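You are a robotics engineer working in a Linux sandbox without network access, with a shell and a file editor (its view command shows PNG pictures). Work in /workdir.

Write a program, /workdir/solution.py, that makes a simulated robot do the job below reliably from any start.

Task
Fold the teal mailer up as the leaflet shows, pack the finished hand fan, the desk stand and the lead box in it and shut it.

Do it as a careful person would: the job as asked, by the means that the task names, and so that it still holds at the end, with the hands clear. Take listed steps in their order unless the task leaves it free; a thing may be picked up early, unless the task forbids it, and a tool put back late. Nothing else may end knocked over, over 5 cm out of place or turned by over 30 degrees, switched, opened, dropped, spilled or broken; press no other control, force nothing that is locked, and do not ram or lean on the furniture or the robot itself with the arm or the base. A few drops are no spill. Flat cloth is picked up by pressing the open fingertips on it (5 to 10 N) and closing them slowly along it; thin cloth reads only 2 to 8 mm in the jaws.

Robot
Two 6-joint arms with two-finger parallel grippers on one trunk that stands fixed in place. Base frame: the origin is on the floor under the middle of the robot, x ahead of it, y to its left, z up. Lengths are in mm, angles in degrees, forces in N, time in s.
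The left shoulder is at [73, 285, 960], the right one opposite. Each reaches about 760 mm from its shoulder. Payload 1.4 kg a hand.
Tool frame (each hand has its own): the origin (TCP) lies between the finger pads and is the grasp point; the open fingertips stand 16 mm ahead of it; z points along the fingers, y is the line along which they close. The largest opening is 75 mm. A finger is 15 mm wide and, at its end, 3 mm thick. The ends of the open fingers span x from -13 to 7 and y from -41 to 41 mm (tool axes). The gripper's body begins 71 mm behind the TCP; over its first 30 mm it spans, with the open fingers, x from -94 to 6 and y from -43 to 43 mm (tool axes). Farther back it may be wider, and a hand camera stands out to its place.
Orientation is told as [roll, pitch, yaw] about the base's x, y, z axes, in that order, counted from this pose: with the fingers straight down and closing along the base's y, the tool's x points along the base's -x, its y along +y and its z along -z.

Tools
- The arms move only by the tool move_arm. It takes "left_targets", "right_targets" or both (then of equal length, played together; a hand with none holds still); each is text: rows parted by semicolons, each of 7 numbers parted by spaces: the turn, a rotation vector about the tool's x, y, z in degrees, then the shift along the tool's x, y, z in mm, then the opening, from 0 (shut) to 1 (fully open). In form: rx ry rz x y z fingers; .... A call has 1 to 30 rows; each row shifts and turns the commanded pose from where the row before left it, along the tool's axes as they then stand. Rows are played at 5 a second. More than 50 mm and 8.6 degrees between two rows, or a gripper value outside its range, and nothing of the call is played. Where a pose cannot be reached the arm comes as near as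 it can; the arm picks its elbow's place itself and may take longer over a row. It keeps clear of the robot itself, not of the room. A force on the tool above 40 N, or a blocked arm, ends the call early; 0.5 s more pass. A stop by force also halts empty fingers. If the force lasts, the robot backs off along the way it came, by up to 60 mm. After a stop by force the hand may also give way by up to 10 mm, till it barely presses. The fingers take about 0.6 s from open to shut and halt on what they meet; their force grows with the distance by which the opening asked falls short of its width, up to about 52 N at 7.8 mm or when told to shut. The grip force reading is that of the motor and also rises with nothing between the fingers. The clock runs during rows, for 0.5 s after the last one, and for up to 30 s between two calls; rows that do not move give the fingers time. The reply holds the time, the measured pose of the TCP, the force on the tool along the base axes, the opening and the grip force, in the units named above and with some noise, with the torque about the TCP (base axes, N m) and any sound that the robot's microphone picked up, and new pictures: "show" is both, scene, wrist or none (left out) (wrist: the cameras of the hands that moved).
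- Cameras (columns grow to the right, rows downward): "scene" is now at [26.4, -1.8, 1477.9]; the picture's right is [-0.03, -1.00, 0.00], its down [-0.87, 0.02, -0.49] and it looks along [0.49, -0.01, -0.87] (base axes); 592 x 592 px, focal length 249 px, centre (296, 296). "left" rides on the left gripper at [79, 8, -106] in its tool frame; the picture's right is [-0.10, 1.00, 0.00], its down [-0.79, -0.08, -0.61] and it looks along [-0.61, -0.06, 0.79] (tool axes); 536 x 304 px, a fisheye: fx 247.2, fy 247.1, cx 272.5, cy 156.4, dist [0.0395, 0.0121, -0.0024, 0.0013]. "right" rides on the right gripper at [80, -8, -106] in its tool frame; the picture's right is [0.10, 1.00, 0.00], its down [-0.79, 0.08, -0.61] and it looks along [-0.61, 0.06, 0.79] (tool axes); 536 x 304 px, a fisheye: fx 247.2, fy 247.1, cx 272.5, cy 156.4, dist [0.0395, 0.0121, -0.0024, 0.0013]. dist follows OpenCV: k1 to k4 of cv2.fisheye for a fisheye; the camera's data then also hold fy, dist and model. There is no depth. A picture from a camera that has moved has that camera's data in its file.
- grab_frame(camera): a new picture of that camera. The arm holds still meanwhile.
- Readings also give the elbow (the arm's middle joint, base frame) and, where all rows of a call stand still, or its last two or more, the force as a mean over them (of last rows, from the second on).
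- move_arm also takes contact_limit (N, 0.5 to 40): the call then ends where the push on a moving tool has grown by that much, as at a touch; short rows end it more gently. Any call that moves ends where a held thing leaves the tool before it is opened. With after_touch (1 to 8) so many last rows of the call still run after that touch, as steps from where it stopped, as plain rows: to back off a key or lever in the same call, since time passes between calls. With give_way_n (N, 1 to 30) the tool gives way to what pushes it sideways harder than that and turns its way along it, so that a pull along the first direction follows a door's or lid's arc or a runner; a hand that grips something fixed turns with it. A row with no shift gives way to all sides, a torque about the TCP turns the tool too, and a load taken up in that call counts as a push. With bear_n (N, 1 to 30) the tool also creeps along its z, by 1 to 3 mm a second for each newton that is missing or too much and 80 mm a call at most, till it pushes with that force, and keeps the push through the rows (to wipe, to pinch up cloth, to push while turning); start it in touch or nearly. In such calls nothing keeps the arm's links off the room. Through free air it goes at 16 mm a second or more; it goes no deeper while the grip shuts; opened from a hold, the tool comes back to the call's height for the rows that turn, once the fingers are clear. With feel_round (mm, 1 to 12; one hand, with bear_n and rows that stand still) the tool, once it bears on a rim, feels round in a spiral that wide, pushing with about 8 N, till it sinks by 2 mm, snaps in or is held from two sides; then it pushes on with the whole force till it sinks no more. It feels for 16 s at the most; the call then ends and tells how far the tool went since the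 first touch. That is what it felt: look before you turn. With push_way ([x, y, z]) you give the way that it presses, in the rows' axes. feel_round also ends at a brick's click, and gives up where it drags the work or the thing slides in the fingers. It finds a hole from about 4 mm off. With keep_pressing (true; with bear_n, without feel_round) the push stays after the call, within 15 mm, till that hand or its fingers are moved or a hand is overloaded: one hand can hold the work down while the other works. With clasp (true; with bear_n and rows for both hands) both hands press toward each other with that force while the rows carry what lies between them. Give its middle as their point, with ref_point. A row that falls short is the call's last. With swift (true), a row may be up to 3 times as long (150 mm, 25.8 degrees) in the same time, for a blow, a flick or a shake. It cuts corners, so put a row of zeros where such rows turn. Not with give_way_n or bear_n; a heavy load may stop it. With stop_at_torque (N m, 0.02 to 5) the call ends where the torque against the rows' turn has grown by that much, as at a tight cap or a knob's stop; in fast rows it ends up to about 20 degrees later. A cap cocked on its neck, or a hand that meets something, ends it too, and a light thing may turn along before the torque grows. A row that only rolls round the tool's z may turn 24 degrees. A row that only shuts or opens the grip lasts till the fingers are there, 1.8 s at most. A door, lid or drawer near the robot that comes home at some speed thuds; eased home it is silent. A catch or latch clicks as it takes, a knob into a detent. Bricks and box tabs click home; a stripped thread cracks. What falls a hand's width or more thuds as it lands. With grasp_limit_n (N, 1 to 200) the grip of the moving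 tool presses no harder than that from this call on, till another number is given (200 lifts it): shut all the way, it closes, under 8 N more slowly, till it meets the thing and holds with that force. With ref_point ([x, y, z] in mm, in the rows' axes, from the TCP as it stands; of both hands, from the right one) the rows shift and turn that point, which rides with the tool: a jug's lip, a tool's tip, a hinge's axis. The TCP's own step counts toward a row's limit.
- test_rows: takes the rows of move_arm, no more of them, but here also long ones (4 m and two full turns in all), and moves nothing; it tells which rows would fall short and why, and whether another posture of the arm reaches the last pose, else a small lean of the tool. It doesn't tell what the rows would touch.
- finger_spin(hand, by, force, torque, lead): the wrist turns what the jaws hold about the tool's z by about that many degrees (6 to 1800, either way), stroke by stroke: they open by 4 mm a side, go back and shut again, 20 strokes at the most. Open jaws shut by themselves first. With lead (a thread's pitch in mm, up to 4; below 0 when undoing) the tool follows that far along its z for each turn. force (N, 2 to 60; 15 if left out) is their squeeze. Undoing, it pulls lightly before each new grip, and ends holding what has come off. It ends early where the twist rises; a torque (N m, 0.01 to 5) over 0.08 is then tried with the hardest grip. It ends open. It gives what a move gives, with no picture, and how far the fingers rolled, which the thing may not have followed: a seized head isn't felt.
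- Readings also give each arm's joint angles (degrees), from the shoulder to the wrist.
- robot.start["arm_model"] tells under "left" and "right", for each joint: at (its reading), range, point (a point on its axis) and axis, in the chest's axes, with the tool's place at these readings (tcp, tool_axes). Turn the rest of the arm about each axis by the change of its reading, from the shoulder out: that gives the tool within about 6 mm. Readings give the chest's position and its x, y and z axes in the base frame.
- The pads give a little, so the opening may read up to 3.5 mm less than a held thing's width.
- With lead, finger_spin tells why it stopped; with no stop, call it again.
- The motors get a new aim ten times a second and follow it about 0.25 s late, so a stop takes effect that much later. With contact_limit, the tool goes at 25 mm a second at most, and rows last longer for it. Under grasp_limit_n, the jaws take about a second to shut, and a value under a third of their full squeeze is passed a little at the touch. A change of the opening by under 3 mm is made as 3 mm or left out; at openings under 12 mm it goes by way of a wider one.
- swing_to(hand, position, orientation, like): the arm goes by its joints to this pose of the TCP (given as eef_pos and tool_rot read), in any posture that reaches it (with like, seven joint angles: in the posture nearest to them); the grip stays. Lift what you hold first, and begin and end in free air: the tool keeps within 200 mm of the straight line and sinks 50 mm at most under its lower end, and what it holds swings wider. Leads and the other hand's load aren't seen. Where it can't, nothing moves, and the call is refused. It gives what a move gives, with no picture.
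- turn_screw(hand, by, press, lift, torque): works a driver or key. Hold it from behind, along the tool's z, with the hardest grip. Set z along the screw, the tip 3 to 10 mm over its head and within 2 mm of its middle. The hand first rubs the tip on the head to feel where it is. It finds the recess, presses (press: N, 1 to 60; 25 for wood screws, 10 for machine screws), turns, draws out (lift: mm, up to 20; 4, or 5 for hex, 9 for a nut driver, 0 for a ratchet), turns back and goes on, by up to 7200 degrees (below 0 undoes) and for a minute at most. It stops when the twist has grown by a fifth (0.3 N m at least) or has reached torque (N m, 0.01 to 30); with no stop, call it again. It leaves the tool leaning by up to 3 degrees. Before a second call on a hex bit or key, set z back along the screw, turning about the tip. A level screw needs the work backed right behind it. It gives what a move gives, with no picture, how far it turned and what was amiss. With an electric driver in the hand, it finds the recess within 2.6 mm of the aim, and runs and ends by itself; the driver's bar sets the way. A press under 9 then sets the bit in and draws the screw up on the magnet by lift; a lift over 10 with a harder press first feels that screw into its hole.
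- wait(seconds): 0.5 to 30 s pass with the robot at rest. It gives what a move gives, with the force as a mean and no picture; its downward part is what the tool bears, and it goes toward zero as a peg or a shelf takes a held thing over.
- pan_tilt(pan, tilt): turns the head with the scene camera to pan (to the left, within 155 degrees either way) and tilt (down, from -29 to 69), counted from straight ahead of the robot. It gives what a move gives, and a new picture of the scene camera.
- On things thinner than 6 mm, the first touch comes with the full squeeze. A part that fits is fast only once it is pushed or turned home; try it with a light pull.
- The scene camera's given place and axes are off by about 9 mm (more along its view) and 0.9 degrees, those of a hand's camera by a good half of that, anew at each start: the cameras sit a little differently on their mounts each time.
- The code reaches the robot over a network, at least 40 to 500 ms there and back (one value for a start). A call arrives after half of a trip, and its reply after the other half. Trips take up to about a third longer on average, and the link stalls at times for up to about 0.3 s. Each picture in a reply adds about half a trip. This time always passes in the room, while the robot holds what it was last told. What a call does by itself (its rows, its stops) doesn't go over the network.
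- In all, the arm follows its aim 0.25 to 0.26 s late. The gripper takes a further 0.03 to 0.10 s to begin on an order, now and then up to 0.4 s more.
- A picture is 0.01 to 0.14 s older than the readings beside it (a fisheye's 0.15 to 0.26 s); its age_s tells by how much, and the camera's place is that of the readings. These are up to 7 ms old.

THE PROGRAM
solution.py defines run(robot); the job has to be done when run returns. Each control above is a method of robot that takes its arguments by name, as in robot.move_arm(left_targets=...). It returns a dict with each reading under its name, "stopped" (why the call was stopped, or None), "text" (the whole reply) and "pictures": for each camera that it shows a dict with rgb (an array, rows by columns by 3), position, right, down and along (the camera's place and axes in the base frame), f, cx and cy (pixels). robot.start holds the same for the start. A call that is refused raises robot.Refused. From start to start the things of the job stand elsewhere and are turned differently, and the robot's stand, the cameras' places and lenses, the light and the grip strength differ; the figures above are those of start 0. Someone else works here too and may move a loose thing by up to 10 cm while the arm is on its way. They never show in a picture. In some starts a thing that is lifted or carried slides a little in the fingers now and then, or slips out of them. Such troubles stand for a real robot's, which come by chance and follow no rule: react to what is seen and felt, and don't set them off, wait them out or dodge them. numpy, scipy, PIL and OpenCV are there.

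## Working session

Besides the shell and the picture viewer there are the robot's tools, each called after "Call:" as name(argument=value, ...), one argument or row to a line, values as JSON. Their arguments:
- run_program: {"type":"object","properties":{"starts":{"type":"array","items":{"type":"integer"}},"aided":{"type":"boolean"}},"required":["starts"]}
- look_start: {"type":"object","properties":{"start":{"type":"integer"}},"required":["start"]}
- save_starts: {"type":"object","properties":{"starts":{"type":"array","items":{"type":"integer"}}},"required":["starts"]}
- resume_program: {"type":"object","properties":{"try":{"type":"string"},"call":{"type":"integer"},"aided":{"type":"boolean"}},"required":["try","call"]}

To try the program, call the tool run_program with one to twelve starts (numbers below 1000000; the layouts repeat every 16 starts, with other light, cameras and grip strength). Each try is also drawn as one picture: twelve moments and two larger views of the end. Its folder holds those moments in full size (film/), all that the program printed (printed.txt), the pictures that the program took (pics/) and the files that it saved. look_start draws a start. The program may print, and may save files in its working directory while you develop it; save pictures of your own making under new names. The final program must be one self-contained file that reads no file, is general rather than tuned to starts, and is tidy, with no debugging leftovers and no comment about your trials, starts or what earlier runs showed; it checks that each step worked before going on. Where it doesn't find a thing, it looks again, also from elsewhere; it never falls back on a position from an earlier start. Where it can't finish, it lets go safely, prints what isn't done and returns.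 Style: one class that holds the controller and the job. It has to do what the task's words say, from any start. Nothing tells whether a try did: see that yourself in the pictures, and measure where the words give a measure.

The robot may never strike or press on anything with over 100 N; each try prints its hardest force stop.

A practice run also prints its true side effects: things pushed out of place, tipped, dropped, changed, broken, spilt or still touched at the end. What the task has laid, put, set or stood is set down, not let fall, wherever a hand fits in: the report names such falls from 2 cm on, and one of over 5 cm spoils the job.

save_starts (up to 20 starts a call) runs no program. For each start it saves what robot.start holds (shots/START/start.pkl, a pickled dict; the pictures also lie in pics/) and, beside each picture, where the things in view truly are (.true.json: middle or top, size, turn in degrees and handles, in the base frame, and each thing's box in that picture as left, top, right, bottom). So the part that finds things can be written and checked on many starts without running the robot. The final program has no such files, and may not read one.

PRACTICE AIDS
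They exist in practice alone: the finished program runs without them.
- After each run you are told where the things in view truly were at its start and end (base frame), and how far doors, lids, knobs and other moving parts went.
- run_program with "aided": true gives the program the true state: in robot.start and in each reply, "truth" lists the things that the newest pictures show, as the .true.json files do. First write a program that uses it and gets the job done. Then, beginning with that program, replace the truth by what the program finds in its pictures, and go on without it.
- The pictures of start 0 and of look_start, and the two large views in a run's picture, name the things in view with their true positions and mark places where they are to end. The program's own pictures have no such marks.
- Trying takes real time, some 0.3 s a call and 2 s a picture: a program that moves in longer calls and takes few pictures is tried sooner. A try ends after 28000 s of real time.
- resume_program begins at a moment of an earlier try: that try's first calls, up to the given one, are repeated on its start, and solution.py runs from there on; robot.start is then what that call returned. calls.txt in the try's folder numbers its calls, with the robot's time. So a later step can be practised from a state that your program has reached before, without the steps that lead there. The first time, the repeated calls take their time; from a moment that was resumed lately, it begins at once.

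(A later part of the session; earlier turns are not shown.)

```bash
cd /workdir; wc -l dev/g*.py dev/dbg.py; ls runs | tail -12
```

```text
  312 dev/g0.py
  364 dev/g1.py
  219 dev/g2.py
  170 dev/g3.py
  199 dev/g4.py
  137 dev/g5.py
  121 dev/g6.py
   51 dev/g7.py
   16 dev/geo.py
   87 dev/dbg.py
 1676 total
077_start12
077_start14
077_start2
077_start3
077_start5
078_start0
078_start10
078_start12
078_start14
078_start3
078_start5
078_start7
```

```bash
cd /workdir; cat dev/g0.py dev/g1.py
```

```text
"""Fold the teal mailer, pack the fan, the desk stand and the lead box in it, and shut it.

Lengths are in mm and angles in degrees.  The box frame has its origin on the table under the
middle of the mailer's floor, x toward the lid, y to the left and z up.
"""
import itertools
import math
import re

import cv2
import numpy as np
from scipy.ndimage import map_coordinates
from scipy.spatial.transform import Rotation

HANDS = ('left', 'right')
SIDE = {'left': 1, 'right': -1}
OTHER = {'left': 'right', 'right': 'left'}
X, Y, Z = np.eye(3)
TIP, OUTER_TIP = (0, 0, 16), (0, 37.5, 16)                   # spots of the left tool
HAND_CORNERS = np.array([(-95, -45, -50), (-95, 45, -50), (93, 0, -106), (-73, 0, -150)])
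BODY = (875, 900), (195, 135)                                # how far ahead the robot's trunk ends, by height
DOWN = np.diag([-1.0, 1.0, -1.0])
CHEST = np.array([60, 0, 960.0])
TABLE = 740.0
CARD = 3.0
FRONT_CREASE = np.array([-64, 0, 1.5])

JOINT_RANGE = np.array([[-148, 173], [-88, 118], [2, 175], [-88, 88], [2, 178], [-118, 118]], float)
STIFFNESS = np.radians([75, 75, 75, 14, 12, 10])            # N m per degree
FRICTION = np.array([[0.27, 0.2, 0.15, 1.1, 0.75, 0.9],      # degrees that a moving joint trails,
                     [0, 0.26, 0.32, 1.0, 0, 0]])           # and how that grows with its load
SAG = np.array([0, 0.17, -0.09, 0.75, 0.6, 1.9])            # of the links below their motors, degrees per N m
PLAY = np.array([0.48, 0.1, 0.12, 0.52, 0.5, 0.71])          # the share of a motor's lag that its link adds

# One half of the flat blank's outline, from the thumb notch round to the middle of the tuck flap.
OUTLINE = [(-128.3, 10), (-128.3, 109.8), (-125.8, 109.8), (-125.8, 144), (-112, 170), (-70, 170),
           (-65.5, 170), (-65.5, 179.5), (-61.5, 179.5), (-59, 249), (59, 249), (61.5, 179.5),
           (65.5, 179.5), (65.5, 170), (70, 170), (112, 170), (125.8, 144), (125.8, 109.8),
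           (129, 109.8), (129, 101.7), (133, 101.7), (137.5, 116), (147, 131), (165, 147.5),
           (185, 158), (228, 158), (249, 101.7), (253.7, 101.7), (253.7, 98), (297, 98), (308, 93),
           (312, 83), (312, 0)]
BLANK = np.array(OUTLINE + [(x, -y) for x, y in OUTLINE[-2::-1]], float)

FAN, STAND, LEAD_BOX = 'hand fan', 'desk stand', 'lead box'
TAKER = {FAN: 'left', STAND: 'right', LEAD_BOX: 'right'}
WIDTH = {FAN: 42, STAND: 36, LEAD_BOX: 36}                   # where they are held
SQUEEZE = {FAN: 35, STAND: 18, LEAD_BOX: 18}
LIFT = 42                                                    # how high they are carried over the table

CELL = 4.0                                                   # of the maps of the table
GROUND = np.stack(np.broadcast_arrays(np.arange(-60, 980, CELL)[:, None], np.arange(-700, 700, CELL), TABLE), -1)


class Failed(Exception):
    """A step of the job could not be done."""


def vec(*values):
    return np.array(values, float)


def unit(v):
    return np.asarray(v, float) / np.linalg.norm(v)


def turn(axis, degrees):
    return Rotation.from_rotvec(unit(axis) * math.radians(degrees)).as_matrix()


def from_rotvec(degrees):
    return Rotation.from_rotvec(np.radians(degrees)).as_matrix()


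def to_rotvec(matrix):
    return np.degrees(Rotation.from_matrix(matrix).as_rotvec())


def sind(degrees):
    return math.sin(math.radians(degrees))


def cosd(degrees):
    return math.cos(math.radians(degrees))


def slant(tilt, toward=0.0):
    """The lean of a hand that is tilted outward and then swung round toward the robot."""
    return tilt * cosd(toward), tilt * sind(toward), -toward


def leaning(out, near=0.0, yaw=0.0):
    """The left tool's axes when it leans outward and toward the robot, with its camera turned outward."""
    return from_rotvec(vec(-out, -near, 0)) @ turn(Z, -yaw) @ DOWN


def forward(hand, q):
    """The TCP's place and axes at these six joint angles, and the Jacobian there (m, rad)."""
    s = SIDE[hand]
    points = np.array([[60, 0, 960], [80, 0, 960], [80, 0, 1224], [325, 0, 1284], [399, 0, 1284],
                       [399, 0, 1284]], float) + 300 * s * Y
    axes = np.array([-s * Z, Y, Y, Y, s * Z, -s * X])
    turns = from_rotvec(axes * (q - vec(0, 0, 90, 0, 90, 0))[:, None])
    R, p = np.eye(3), np.zeros(3)
    for i in range(6):
        shift = points[i] - turns[i] @ points[i]
        points[i], axes[i] = R @ points[i] + p, R @ axes[i]
        p, R = R @ shift + p, R @ turns[i]
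    p = R @ vec(565.3, 300 * s, 1240) + p
    return p, R @ np.column_stack([-Z, Y, X]), np.vstack([np.cross(axes, p - points).T / 1000, axes.T])


def inverse(hand, p, R):
    """The six joint angles for a pose of the TCP, or None where it is out of reach."""
    s = SIDE[hand]
    wrist = p - 166.3 * R[:, 2] - 44 * R[:, 0] - vec(60, 300 * s, 960)
    yaw = math.atan2(wrist[1], wrist[0])
    ahead, across = vec(math.cos(yaw), math.sin(yaw), 0), vec(-math.sin(yaw), math.cos(yaw), 0)
    pitch = math.atan2(-R[2, 2], R[:, 2] @ ahead)
    link = ahead * math.cos(pitch) - Z * math.sin(pitch)
    reach, height = (wrist - 74 * link) @ ahead - 20, (wrist - 74 * link)[2]
    upper, fore, span = 264.0, math.hypot(245, 60), math.hypot(reach, height)
    if not upper - fore < span < upper + fore:
        return None
    lift = math.atan2(height, reach) + math.acos((upper ** 2 + span ** 2 - fore ** 2) / (2 * upper * span))
    slope = math.atan2(height - upper * math.sin(lift), reach - upper * math.cos(lift)) - math.atan2(60, 245)
    level = np.cross(across, link)
    roll = math.atan2(R[:, 0] @ np.cross(R[:, 2], level), R[:, 0] @ level)
    swing = math.asin(np.clip(R[:, 2] @ across, -1, 1))
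    bend = (pitch + slope + math.pi) % (2 * math.pi) - math.pi
    return np.degrees([-s * yaw, math.pi / 2 - lift, lift - slope, bend, math.pi / 2 + s * swing, -s * roll])


def slack(hand, p, R):
    """How many degrees the nearest joint is from the end of its range at a pose."""
    q = inverse(hand, p, R)
    if q is None:
        return -99.0
    return float(min((q - JOINT_RANGE[:, 0]).min(), (JOINT_RANGE[:, 1] - q).min(), q[2] - 22))


def within_reach(hand, p, R):
    """This pose, or the nearest one that the arm reaches by leaning the tool about its fingertips."""
    across = np.cross(Z, p - vec(60, 300 * SIDE[hand], 0))
    for lean in sorted(range(-40, 41, 2), key=abs):
        leaned = turn(across, lean) @ R
        place = p + 16 * (R - leaned)[:, 2]
        if slack(hand, place, leaned) > 3:
            return place, leaned
    raise Failed(f'the {hand} hand cannot reach {np.round(p)}')


def project(picture, place, axes, points):
    """Pixels of points for a camera at this place, with these axes (right, down, along)."""
    d = (points - place) @ axes
    if 'dist' not in picture:
        return d[..., :2] / np.maximum(d[..., 2:], 1.0) * picture['f'] + vec(picture['cx'], picture['cy'])
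    r = np.hypot(d[..., 0], d[..., 1]) + 1e-9
    t = np.arctan2(r, d[..., 2])
    bent = t * np.polyval([*picture['dist'][::-1], 1], np.minimum(t, 1.5) ** 2)
    return d[..., :2] * (bent / r)[..., None] * vec(picture['f'], picture['fy']) + vec(picture['cx'], picture['cy'])


def sample(image, pixels):
    return map_coordinates(image, [pixels[..., 1] - 0.5, pixels[..., 0] - 0.5], order=1, cval=np.nan)


def colours(picture):
    """How teal, how bright and how blue each pixel is."""
    r, g, b = np.moveaxis(cv2.GaussianBlur(picture['rgb'].astype(np.float32), (0, 0), 0.7), -1, 0)
    return (g - r) / (g + r + 20), (r + g + b) / 3, (b - g) / (b + g + 20)


def camera_axes(picture):
    u, _, v = np.linalg.svd(np.column_stack([picture['right'], picture['down'], picture['along']]))
    return u @ v


def along_polygon(corners, spacing):
    """Points along a polygon's longer sides, and the sides' directions there."""
    points, ways = [], []
    for a, b in zip(corners[:-1], corners[1:]):
        count = int(np.linalg.norm(b - a) / spacing - 0.4)
        points += [a + (b - a) * (i + 0.5) / count for i in range(count)]
        ways += [unit(b - a)] * max(count, 0)
    return np.array(points), np.array(ways)


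def prism(outline, low=0.0, high=CARD):
    return np.array([(x, y, z) for z in (low, high) for x, y in outline], float)


def block(x0, x1, y0, y1, low=0.0, high=CARD):
    return prism([(x0, y0), (x1, y0), (x1, y1), (x0, y1)], low, high)


def panel_list():
    """Each panel's name, the panel that it hangs on, a point of its crease, the crease's axis and its shape."""
    flap = [(253.7, 98), (297, 98), (308, 93), (312, 83)]
    ear = prism([(67, 109.8), (125.8, 109.8), (125.8, 144), (112, 170), (67, 170)])
    wing = prism([(133, 101.7), (137.5, 116), (147, 131), (165, 147.5), (185, 158), (228, 158), (249, 101.7)])
    panels = [('floor', None, (64, 0), Y, block(-64, 64, -113.3, 113.3)),
              ('front', 'floor', (-64, 0), Y, block(-128.3, -64, -109.8, 109.8)),
              ('back', 'floor', (64, 0), -Y, block(64, 129, -109.8, 109.8)),
              ('lid', 'back', (129, 0), -Y, block(129, 253.7, -101.7, 101.7)),
              ('flap', 'lid', (253.7, 0), -Y, prism(flap + [(x, -y) for x, y in flap[::-1]]))]
    for hand, s in SIDE.items():
        panels += [(f'{hand}_{name}', parent, (0, s * y), s * X, shape * (1, s, 1)) for name, parent, y, shape in (
            ('front_ear', 'front', 109.8, ear * (-1, 1, 1)), ('back_ear', 'back', 109.8, ear),
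            ('outer', 'floor', 113.3, block(-65.5, 65.5, 113.3, 178.3)),
            ('top', hand + '_outer', 178.3, block(-61.5, 61.5, 178.3, 185)),
            ('inner', hand + '_top', 185, block(-60, 60, 185, 249)), ('wing', 'lid', 101.7, wing))]
    return panels


PANELS = panel_list()

# The things as convex solids; the fan's x points to the end of its handle.
SHAPES = {FAN: [prism([(35 * cosd(a) - 52.5, 35 * sind(a)) for a in range(0, 360, 30)], 0, 44)]
          + [block(x, x + 36, -21, 21, 0, 28) for x in (-20.5, 15.5, 51.5)],
          STAND: [block(-34, 34, -19, 19), block(-25, 25, -18, 18, 0, 26)],
          LEAD_BOX: [block(-37.5, 37.5, -18, 18, 0, 22)]}


def folded(angles):
    """The mailer's panels in the box frame; the floor's angle tips it about the back wall's crease."""
    frames, solids = {None: (np.zeros(3), np.eye(3))}, []
    turns = from_rotvec([axis * angles.get(name, 0.0) for name, _, _, axis, _ in PANELS])
    for (name, parent, crease, _, shape), T in zip(PANELS, turns):
        (p, R), crease = frames[parent], vec(*crease, CARD / 2)
        p, R = frames[name] = p + R @ (crease - T @ crease), R @ T
        solids.append(shape @ R.T + p)
    return solids


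def placed(solids, place, axes):
    return [solid @ axes.T + place for solid in solids]


def paint(outlines, shape):
    """A mask of the convex hulls of these sets of (column, row) points."""
    mask = np.zeros(shape, np.uint8)
    for outline in outlines:
        points = np.round((np.clip(outline, -3000, 3000) - 0.5) * 16).astype(np.int32)
        cv2.fillConvexPoly(mask, cv2.convexHull(points), 1, shift=4)
    return mask


def grown(mask, cells):
    """A mask widened by so many cells, or narrowed where that is below zero."""
    disc = cv2.getStructuringElement(cv2.MORPH_ELLIPSE, (2 * abs(round(cells)) + 1,) * 2)
    return (cv2.dilate if cells > 0 else cv2.erode)(mask.astype(np.uint8), disc) > 0


def footprint(solids):
    """The cells of the table's map that lie under these solids."""
    return paint([(solid - GROUND[0, 0])[:, 1::-1] / CELL + 0.5 for solid in solids], GROUND.shape[:2]) > 0


def stencil(solids, yaw):
    """The footprint of solids round the origin, as a kernel for the table's map."""
    half = int(max(np.abs(solid[:, :2]).max() for solid in solids) * 1.42 / CELL) + 6
    outlines = [solid[:, 1::-1] / CELL + half + 0.5 for solid in placed(solids, 0, turn(Z, yaw))]
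    return paint(outlines, (2 * half + 1,) * 2).astype(np.float32)


def best_match(ground, solids, yaws):
    """The score, place and yaw at which solids best cover what is marked on a map, and nothing round it is."""
    best = (-1.0,)
    for yaw in yaws:
        shape = stencil(solids, yaw)
        score = cv2.filter2D(ground.astype(np.float32), -1, (1.5 * shape - 0.5 * grown(shape, 4)) / shape.sum(),
                             borderType=cv2.BORDER_CONSTANT)
        best = max(best, (score.max(), score.argmax(), yaw))
    return best[0], GROUND.reshape(-1, 3)[best[1]].copy(), float(best[2])


def fit_shape(picture, colour, solids, guess, spread, ignore=None):
    """The parameters at which solids(parameters) cover what has this colour in a picture.

    Also gives the share of the shape that shows in that colour, and the share that is belied.
    """
    fine, coarse = (3, 1) if picture['name'] == 'scene' else (1, 2)
    share, known = picture[colour]
    pixels = project(picture, *picture['view'], np.vstack(solids(guess)))
    size = np.array(known.shape[::-1])
    low = np.clip(pixels.min(0) - 28 * coarse, 0, size - 8).astype(int)
    count = np.maximum((np.minimum(pixels.max(0) + 28 * coarse, size) - low) // coarse, 4).astype(int)
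    window = np.s_[low[1]:low[1] + count[1] * coarse, low[0]:low[0] + count[0] * coarse]

    def shrunk(image):
        return cv2.resize(image.astype(np.float32), tuple(count), interpolation=cv2.INTER_AREA)

    def drawn(x):
        parts = solids(x)
        points = (project(picture, *picture['view'], np.vstack(parts)) - low) * fine
        return shrunk(paint(np.split(points, np.cumsum([len(p) for p in parts[:-1]])), count[::-1] * coarse * fine))

    share, known = shrunk(share[window]), shrunk((known if ignore is None else known & ~ignore)[window])
    x = guess
    for blur in (8, 8, 6, 6, 4, 4, 3, 2, 1.5, 1, 1):
        def misses(image):
            return cv2.GaussianBlur(image * known, (0, 0), blur)[::int(blur), ::int(blur)].ravel() * int(blur)

        now, steps = drawn(x), np.diag(spread * (0.06 + 0.03 * blur))
        slope = np.array([misses(drawn(x + step) - drawn(x - step)) for step in steps]) / (0.12 + 0.06 * blur)
        change = np.linalg.solve(slope @ slope.T + 2 * np.eye(len(x)), slope @ misses(share - now) + 2 * (guess - x) / spread)
        x = x + spread * change / max(1.0, np.abs(change).max())
    now = drawn(x)
    near = grown(now > 0.5, 6)
    return x, (now * known * share).sum() / (now.sum() + 1), (np.abs(now - share) * known)[near].sum() / (now.sum() + 1)


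class MailerJob:
    def __init__(self, robot):
        self.robot = robot
        self.reading = robot.start
        self.command = {hand: self.read_pose(hand) for hand in HANDS}
        self.goal = dict(self.command)
        self.opening = {hand: min(1.0, self.reading[hand + '_opening'] / 75) for hand in HANDS}
        self.heading = {hand: np.zeros(6) for hand in HANDS}
        self.push = {hand: np.zeros(3) for hand in HANDS}
        self.trim = {hand: np.zeros(6) for hand in HANDS}
        self.error = {hand: np.zeros(16) for hand in HANDS}
        self.origin, self.yaw, self.angles = vec(350, 0, TABLE), 0.0, {}
        self.places, self.packed, self.awkward, self.table_colour = {}, [], set(), {}
< truncated lines 326-427 >
...rn (*forward(hand, np.clip(q, JOINT_RANGE[:, 0] + 1, JOINT_RANGE[:, 1] - 1))[:2], opening)

    def play(self, aims, **options):
        """Send commanded poses as rows, halving those that are too long; also tells how many were played."""
        texts, numbers = {hand: [] for hand in aims}, []
        for i in range(len(next(iter(aims.values())))):
            parts = max(max(np.linalg.norm(aims[hand][i][0] - self.command[hand][0]) / 48,
                            np.linalg.norm(to_rotvec(self.command[hand][1].T @ aims[hand][i][1])) / 8.4, 1)
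                        for hand in aims)
            parts = math.ceil(parts)
            numbers += [i] * parts
            for hand in aims:
                (p0, R0), (p1, R1, opening) = self.command[hand], aims[hand][i]
                spin = to_rotvec(R0.T @ R1) / parts
                for k in range(parts):
                    shift = (R0 @ from_rotvec(spin * k)).T @ (p1 - p0) / parts
                    texts[hand].append(' '.join(f'{v:.3f}' for v in (*spin, *shift, opening)))
                self.command[hand] = (p1, R1)
        for first in range(0, len(numbers), 30):
            reply = self.call('move_arm', **{h + '_targets': '; '.join(texts[h][first:first + 30]) for h in aims},
                              **options)
            if reply['stopped'] or 'short' in reply['text']:
                for h in aims:
                    self.command[h], self.goal[h] = self.read_pose(h), self.pose(h)
                    self.push[h], self.trim[h], self.heading[h] = np.zeros(3), np.zeros(6), np.zeros(6)
                for h in set(HANDS) - set(aims) if reply['stopped'] else ():
                    self.command[h] = self.read_pose(h)
                    if self.push[h].any():
                        self.play({h: [self.aim(h, *self.goal[h], self.opening[h], self.push[h] * t) for t in (0.3, 0.7, 1)]})
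                row = re.search(r'in row (\d+)', reply['text'])
                played = numbers[min(first + int(row[1]), len(numbers)) - 1] if row else numbers[-1]
                return dict(reply, stopped=reply['stopped'] or 'fell short'), max(played, 1)
        return reply, numbers[-1] + 1

    def settle(self, *hands, within=1.5, tries=3):
        """Take out what is left of the joints' lag while the hands are in free air."""
        for _ in range(tries):
            late = [h for h in hands if np.linalg.norm(self.pose(h)[0] - self.goal[h][0]) > within]
            if not late:
                return
            for hand in late:
                lag = self.joints_for(hand, *self.goal[hand]) - self.read_joints(hand)
                far = np.abs(lag) > vec(0.08, 0.08, 0.1, 0.2, 0.2, 0.4)
                onward = far & (lag * self.heading[hand] > 0.9 * np.abs(lag))
                self.trim[hand] = np.clip(self.trim[hand] + np.where(onward, lag, 0), -2, 2)
                self.heading[hand] = np.where(far, np.sign(lag), self.heading[hand])
            self.move(**{hand: [()] for hand in late})

    # ------------------------------------------------------------------ frames

    def axes(self):
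        return turn(Z, self.yaw)

    def to_base(self, point):
        return self.origin + np.asarray(point, float) @ self.axes().T

    def to_box(self, point):
        return (point - self.origin) @ self.axes()

    def at(self, point, R, opening=None, push=(0, 0, 0), spot=(0, 0, 16)):
        """The waypoint that puts a spot of the tool at a point of the box frame."""
        R = self.axes() @ R
        return self.to_base(point) - R @ vec(*spot), R, opening, self.axes() @ vec(*push)

    def where(self, hand, spot=(0, 0, 16)):
        p, R = self.pose(hand)
        return self.to_box(p + R @ vec(*spot))

    # ------------------------------------------------------------------ the cameras

    def shot(self, camera, reply=None):
        """A picture, with the camera's calibrated place and axes added to it."""
        reply = reply or self.call('grab_frame', camera=camera)
        picture = dict(reply['pictures'][camera], name=camera)
        picture['teal'], picture['bright'], picture['blue'] = colours(picture)
        place, axes = vec(*picture['position']), camera_axes(picture)
        if camera == 'scene':
            picture['view'] = self.head or (place, axes)
        else:
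            (p, R), q = self.read_pose(camera), self.read_joints(camera)
            told = None if self.push[camera].any() else inverse(camera, *self.command[camera])
            picture['lag'] = self.trail(camera, q) if told is None else np.clip(told - q, -2.4, 2.4)
            picture['joints'], picture['mount'] = q, (R.T @ (place - p), R.T @ axes)
            picture['view'] = self.hand_view(picture, self.error[camera])
        if camera in self.table_colour:
            self.classify(picture)
        return picture

    def hand_view(self, picture, error):
        p, R = self.true_pose(picture['name'], picture['joints'], error, picture['lag'])
        return p + R @ (picture['mount'][0] + error[10:13]), R @ from_rotvec(error[13:]) @ picture['mount'][1]

    def find_blank(self, picture):
        """Place the flat blank by laying its shape over the teal on the table."""
        teal = self.ground_map(picture, (picture['teal'] > 0.12) & (picture['blue'] < 0.09))
        score, self.origin, self.yaw = best_match(teal, folded({}), range(-70, 71, 2))
        return score > 0.7

    def fit_blank(self, picture):
        """The camera's place and axes in the box frame, from the flat blank's outline.

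        Also gives the weight matrix of that estimate; None where too little of the outline shows.
        """
        points, ways = along_polygon(np.c_[BLANK, np.full(len(BLANK), CARD)], 6)
        outward = np.cross(Z, ways)
        place, axes = self.to_box(picture['view'][0]), self.axes().T @ picture['view'][1]
        spread = vec(20, 20, 20, 5, 5, 5) if picture['name'] != 'scene' else vec(15, 15, 15, 2, 2, 2)

        def pixels(x, p):
            return project(picture, place + x[:3], from_rotvec(x[3:]) @ axes, p)

        x = np.zeros(6)
        for reach in (30, 25, 20, 12, 8, 5, 4, 3) if picture['name'] != 'scene' else (8, 5, 3, 3):
            uv = pixels(x, points)
            normal = (pixels(x, points + ways) - uv)[:, ::-1] * vec(1, -1)
            normal /= np.linalg.norm(normal, axis=1)[:, None]
            normal *= np.sign(np.sum(normal * (pixels(x, points + outward) - uv), 1))[:, None]
            s = np.arange(-reach - 3, reach + 3.1, 0.5)
            line = uv[:, None] + s[None, :, None] * normal[:, None]
            teal, bright = sample(picture['teal'], line), sample(picture['bright'], line)
            border = (teal[:, :-12] > 0.13) & (teal[:, 12:] < 0.04) & (bright[:, 12:] > 0.9 * bright[:, :-12])
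            drop = np.nan_to_num(np.where(border, teal[:, 4:-8] - teal[:, 8:-4], 0))
            drop *= np.exp(-0.5 * (s[6:-6] / reach) ** 2)
            good = drop.max(1) > 0.03
            if good.sum() < 40:
                return None
            first = drop.argmax(1)[good]
            across = np.take_along_axis(teal[good], first[:, None] + np.arange(13), 1)
            share = np.clip((across - across[:, -1:]) / (across[:, :1] - across[:, -1:]), 0, 1).sum(1)
            found = uv[good] + (s[first] + 0.5 * share - 0.25)[:, None] * normal[good]
            prior = (reach / 3 / spread) ** 2
            for _ in range(4):
                miss = np.array([np.sum((pixels(x + 0.01 * d, points[good]) - found) * normal[good], 1)
                                 for d in np.vstack([np.zeros(6), np.eye(6)])])
                slope, weight = (miss[1:] - miss[0]) / 0.01, 1 / (1 + (4 * miss[0] / reach) ** 2)
                information = (slope * weight) @ slope.T + np.diag(prior)
                x = x - np.linalg.solve(information, slope @ (weight * miss[0]) + prior * x)
        if np.median(np.abs(miss[0])) > 0.8:
            return None
        return place + x[:3], from_rotvec(x[3:]) @ axes, information

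    @staticmethod
    def find_fingertips(pictures):
        """The pixels of the two open fingertips: the ends of what is dark in all of the pictures."""
        green = np.percentile([p['rgb'][..., 1] for p in pictures], 70, axis=0).astype(np.float32)
        green = cv2.resize(cv2.GaussianBlur(green, (0, 0), 0.6), None, fx=4, fy=4, interpolation=cv2.INTER_CUBIC)
        tips = []
        for sign in (-1, 1):
            u, v = np.round(4 * project(pictures[0], *pictures[0]['mount'], vec(7, 39 * sign, 16))).astype(int)
            window = green[v - 100:v + 200, u - 130:u + 130]
            dark = window < (np.percentile(window, 3) + np.percentile(window, 65)) / 2
            _, labels = cv2.connectedComponents(dark.astype(np.uint8))
            finger = np.bincount(labels[-1][labels[-1] > 0], minlength=1).argmax()
            rows, columns = np.nonzero((labels == finger) & dark)
            if not len(rows) or rows.min() == 0:
                return None
            tips.append(vec(columns[rows < rows.min() + 6].mean() + 0.5 + u - 130, rows.min() + v - 100) / 4)
        return np.array(tips)

    def solve_calibration(self, sights, tips):
        """Fit both arms' misreadings, their cameras' mounts and the blank's place to the sights."""
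        spread = vec(0.7, 0.4, 0.4, 3, 1.6, 1.8, 1.6, 1.6, 1.6, 0.35, 4, 4.5, 5, 0.5, 0.4, 0.4)
        usual = vec(0, 0.16, 0.06, 0.96, 0, 0, -0.7, 0, -1.4, -1, 0, 0, 0, 0, 0, 0)
        weights = []
        for picture, fit in sights:
            loose = np.diag(vec(7, 7, 8, 0.7, 0.7, 0.7) ** 2)
            if picture['name'] != 'scene':
                J = forward(picture['name'], picture['joints'])[2]
                lever = np.cross(J[3:].T, (picture['view'][0] - forward(picture['name'], picture['joints'])[0]) / 1000).T
                J = np.vstack([self.axes().T @ (J[:3] + lever) * 17.45, self.axes().T @ J[3:]]) * vec(.05, .07, .06, .35, .22, .25)
                loose = J @ J.T + np.diag(vec(0.4, 0.4, 0.4, 0.05, 0.05, 0.05) ** 2)
            weights.append(np.linalg.cholesky(np.linalg.inv(np.linalg.inv(fit[2]) + loose)).T)

        def misses(x):
            errors = {'left': x[:16], 'right': x[16:32]}
            origin, axes = vec(x[32], x[33], TABLE), turn(Z, x[34])
            out = []
            for (picture, fit), weight in zip(sights, weights):
                hand = picture['name']
                place, view = picture['view'] if hand == 'scene' else self.hand_view(picture, errors[hand])
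                out.append(weight @ np.r_[(place - origin) @ axes - fit[0], to_rotvec(axes.T @ view @ fit[1].T)])
            for hand, error in errors.items():
                home = forward(hand, inverse(hand, vec(350, 320 * SIDE[hand], 850), DOWN))[2][:3] * 17.45
                out.append((error - usual + np.r_[np.zeros(6), home @ error[:6], np.zeros(7)]) / spread)
                picture = next(p for p, _ in sights if p['name'] == hand)
                place, view = picture['mount'][0] + error[10:13], from_rotvec(error[13:]) @ picture['mount'][1]
                out.append((project(picture, place, view, np.array([[7, -39, 16], [7, 39, 16]])) - tips[hand]).ravel() / 0.5)
            return np.concatenate(out)

        x = np.r_[self.error['left'], self.error['right'], self.origin[:2], self.yaw]
        for _ in range(4):
            miss = misses(x)
            slope = np.array([misses(x + 0.01 * d) - miss for d in np.eye(len(x))]) / 0.01
            trust = 1 / (1 + (miss / 4) ** 2) if _ > 0 else 1
            x = x - np.linalg.solve((slope * trust) @ slope.T, slope @ (trust * miss))
        self.error = {'left': x[:16], 'right': x[16:32]}
        self.origin, self.yaw = vec(x[32], x[33], TABLE), x[34]
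        return misses(x)

    @staticmethod
    def round_blank(picture, fit):
        """The colours of the table just outside the flat blank."""
        points, ways = along_polygon(np.c_[BLANK, np.zeros(len(BLANK))], 10)
        pixels = project(picture, *fit[:2], points + 22 * np.cross(Z, ways))
        found = np.nan_to_num([sample(layer.astype(float), pixels) for layer in np.moveaxis(picture['rgb'], -1, 0)]).T
        return found[(found[:, 0] > 1.05 * found[:, 2]) & (found[:, 0] > 70)]

    def park(self, *hands):
        self.move(**{hand: [(vec(240, 430 * SIDE[hand], 960), DOWN, 1.0, np.zeros(3))] for hand in hands}, step=45)

    def view_poses(self, hand, count=8):
        """Poses, as unlike each other as can be, from which a hand's camera sees most of the flat blank."""
        picture, mirror, poses = self.shot(hand), vec(1, SIDE[hand], 1), []
        outline = self.to_base(along_polygon(np.c_[BLANK, np.zeros(len(BLANK))], 12)[0])
        for x, y, *lean in itertools.product((350, 440, 530), (40, 220), (0, 30, 60), (-15, 10, 35), (-30, 20, 70)):
            R = leaning(*lean) * mirror * mirror[:, None]
            p = vec(x, y, TABLE + 125) * mirror
            pixels = project(picture, p + R @ picture['mount'][0], R @ picture['mount'][1], outline)
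            if (slack(hand, p, R) > 12 and ((p + HAND_CORNERS @ R.T).min(0) > (215, -999, TABLE + 80)).all()
                    and ((pixels > 10) & (pixels < (526, 294))).all(1).mean() > 0.5):
                poses.append((inverse(hand, p, R) * (2, 2, 1.5, 1, 1, 0.6), p, R))
        chosen = poses[len(poses) // 2:][:1]
        while len(chosen) < min(count, len(poses)):
            chosen.append(max(poses, key=lambda pose: min(np.linalg.norm(pose[0] - other[0]) for other in chosen)))
        return [pose[1:] for pose in sorted(chosen, key=lambda pose: pose[0][5])]

    def calibrate(self):
        """Find the blank and use it as the target that calibrates the arms and all three cameras."""
        for hand in HANDS:
            self.swing(hand, vec(240, 430 * SIDE[hand], 960), DOWN)
        scene = self.shot('scene', self.call('pan_tilt', pan=0, tilt=58))
        if not self.find_blank(scene):
            raise Failed('the mailer was not found')
        sights, tips = [(scene, self.fit_blank(scene))], {}
        for hand in HANDS:
            pictures = []
            for p, R in self.view_poses(hand):
                self.travel(hand, (p, R, 1.0), (p, R), step=45)
                pictures.append(self.shot(hand))
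            self.rise(hand)
            self.park(hand)
            tips[hand] = self.find_fingertips(pictures)
            sights += [(p, fit) for p in pictures for fit in [self.fit_blank(p)] if fit]
        miss = self.solve_calibration(sights, tips)
        self.head = self.to_base(sights[0][1][0]), self.axes() @ sights[0][1][1]
        self.goal = {hand: self.pose(hand) for hand in HANDS}
        for camera in ('scene', *HANDS):
            self.table_colour[camera] = np.median(np.vstack([self.round_blank(*s) for s in sights if s[0]['name'] == camera]), 0)
        self.debug('calibrated', ''.join(p['name'][0] for p, _ in sights), np.round(np.std(miss), 2), np.round(np.abs(miss).max(), 2), self.origin, self.yaw)
```

```bash
cd /workdir; sed -n 10,118p dev/g1.py
```

```text
        self.trim = {hand: np.zeros(6) for hand in HANDS}
        self.error = {hand: np.zeros(16) for hand in HANDS}
        self.origin, self.yaw, self.angles = vec(350, 0, TABLE), 0.0, {}
        self.places, self.packed, self.awkward, self.table_colour = {}, [], set(), {}
        self.head = self.other_teal = self.free = self.work = self.far = self.first = None
        self.held = self.grip = self.carried = None

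    # ------------------------------------------------------------------ the arms

    def call(self, control, **arguments):
        reply = getattr(self.robot, control)(**arguments)
        if 'left_eef_pos' in reply:
            self.reading = reply
        return reply

    def read_pose(self, hand):
        angles = Rotation.from_euler('xyz', self.reading[hand + '_tool_rot'], degrees=True)
        return vec(*self.reading[hand + '_eef_pos']), angles.as_matrix() @ DOWN

    def read_joints(self, hand):
        q = inverse(hand, *self.read_pose(hand))
        return np.delete(vec(*self.reading[hand + '_joint angles']), 2) if q is None else q

    @staticmethod
    def weight_torque(hand, q):
        """The torque that a kilogram at the hand's middle puts on each joint."""
        _, R, J = forward(hand, q)
        return -9.81 * (J[2] + np.cross(J[3:].T, R @ vec(-0.04, 0, -0.11))[:, 2])

    def trail(self, hand, q):
        """By how much friction holds each joint back from its command."""
        return (FRICTION[0] + FRICTION[1] * np.abs(self.weight_torque(hand, q))) * self.heading[hand]

    def misreading(self, hand, q, error, lag):
        """By how much the joints truly stand off their readings."""
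        return error[:6] + SAG * self.weight_torque(hand, q) - PLAY * lag

    def true_pose(self, hand, q, error, lag):
        """Where the TCP is at these readings; the error holds the joints' offsets and the shoulder's."""
        p, R, _ = forward(hand, q + self.misreading(hand, q, error, lag))
        tilt = turn(Y, error[9])
        return CHEST + tilt @ (p - CHEST) + error[6:9], tilt @ R

    def pose(self, hand):
        q = self.read_joints(hand)
        return self.true_pose(hand, q, self.error[hand], self.trail(hand, q))

    def joints_for(self, hand, p, R):
        """The readings at which the TCP truly has this pose."""
        error, tilt = self.error[hand], turn(Y, -self.error[hand][9])
        q = inverse(hand, *within_reach(hand, CHEST + tilt @ (p - error[6:9] - CHEST), tilt @ R))
        return q - self.misreading(hand, q, error, self.trail(hand, q))

    def swing(self, hand, p, R):
        """Go to a pose through free air, which also makes the commanded pose known."""
        self.heading[hand] = np.sign(self.joints_for(hand, p, R) - self.read_joints(hand))
        q = self.joints_for(hand, p, R)
        self.command[hand] = forward(hand, q + self.trail(hand, q))[:2]
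        angles = Rotation.from_matrix(self.command[hand][1] @ DOWN).as_euler('xyz', degrees=True)
        self.call('swing_to', hand=hand, position=self.command[hand][0].tolist(), orientation=angles.tolist(),
                  like=np.insert(q, 2, 0).tolist())
        self.goal[hand], self.push[hand], self.trim[hand] = (p, R), np.zeros(3), np.zeros(6)

    def move(self, left=None, right=None, step=25.0, show=None, **options):
        """Take one hand or both through waypoints (place, axes, opening, force on the work).

        What a waypoint leaves out stays as it is.  Each joint is led by what friction and the
        force will hold it back.
        """
        ways = {}
        for hand, way in (('left', left), ('right', right)):
            if way is not None:
                ways[hand] = [(*self.goal[hand], self.opening[hand], self.push[hand])]
                for point in way:
                    point = (*point, None, None, None, None)[:4]
                    ways[hand].append(tuple(old if new is None else new for old, new in zip(ways[hand][-1], point)))
        rows = {hand: [] for hand in ways}
        for i in range(1, max(map(len, ways.values()))):
            legs = {hand: (way[min(i, len(way)) - 1], way[min(i, len(way) - 1)]) for hand, way in ways.items()}
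            count = max(max((np.linalg.norm(b[0] - a[0]) + 2.5 * np.linalg.norm(b[3] - a[3])) / step,
                            np.linalg.norm(to_rotvec(a[1].T @ b[1])) / 6.5, 1) for a, b in legs.values())
            for hand, (a, b) in legs.items():
                spin = to_rotvec(a[1].T @ b[1])
                rows[hand] += [(a[0] + t * (b[0] - a[0]), a[1] @ from_rotvec(t * spin), b[2], a[3] + t * (b[3] - a[3]))
                               for t in np.linspace(0, 1, math.ceil(count - 1e-6) + 1)[1:]]
        total, first = len(next(iter(rows.values()))), 0
        for hand in ways:
            if not ways[hand][1][3].any():
                self.goal[hand] = self.pose(hand)
        while first < total:
            aims = {hand: [self.aim(hand, *row) for row in rows[hand][first:first + 24]] for hand in ways}
            reply, played = self.play(aims, **options, **({'show': show} if show and first + 24 >= total else {}))
            if reply['stopped'] and (self.carried or 'left the tool' not in reply['stopped']):
                break
            first += played
        return reply

    def aim(self, hand, p, R, opening, push):
        """The pose to command so that the hand comes to (p, R) and pushes with this force."""
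        change = self.joints_for(hand, p, R) - self.joints_for(hand, *self.goal[hand])
        self.heading[hand] = np.clip(self.heading[hand] + change / 0.15, -1, 1)
        q = self.joints_for(hand, p, R)
        arm = forward(hand, q)[2].T @ np.vstack([np.eye(3), np.cross(R[:, 2] * 0.016, np.eye(3)).T])
        self.goal[hand], self.opening[hand], self.push[hand] = (p, R), opening, push
        q = q + self.trail(hand, q) + arm @ push / STIFFNESS + self.trim[hand]
        return (*forward(hand, np.clip(q, JOINT_RANGE[:, 0] + 1, JOINT_RANGE[:, 1] - 1))[:2], opening)

    def play(self, aims, **options):
        """Send commanded poses as rows, halving those that are too long; also tells how many were played."""
```

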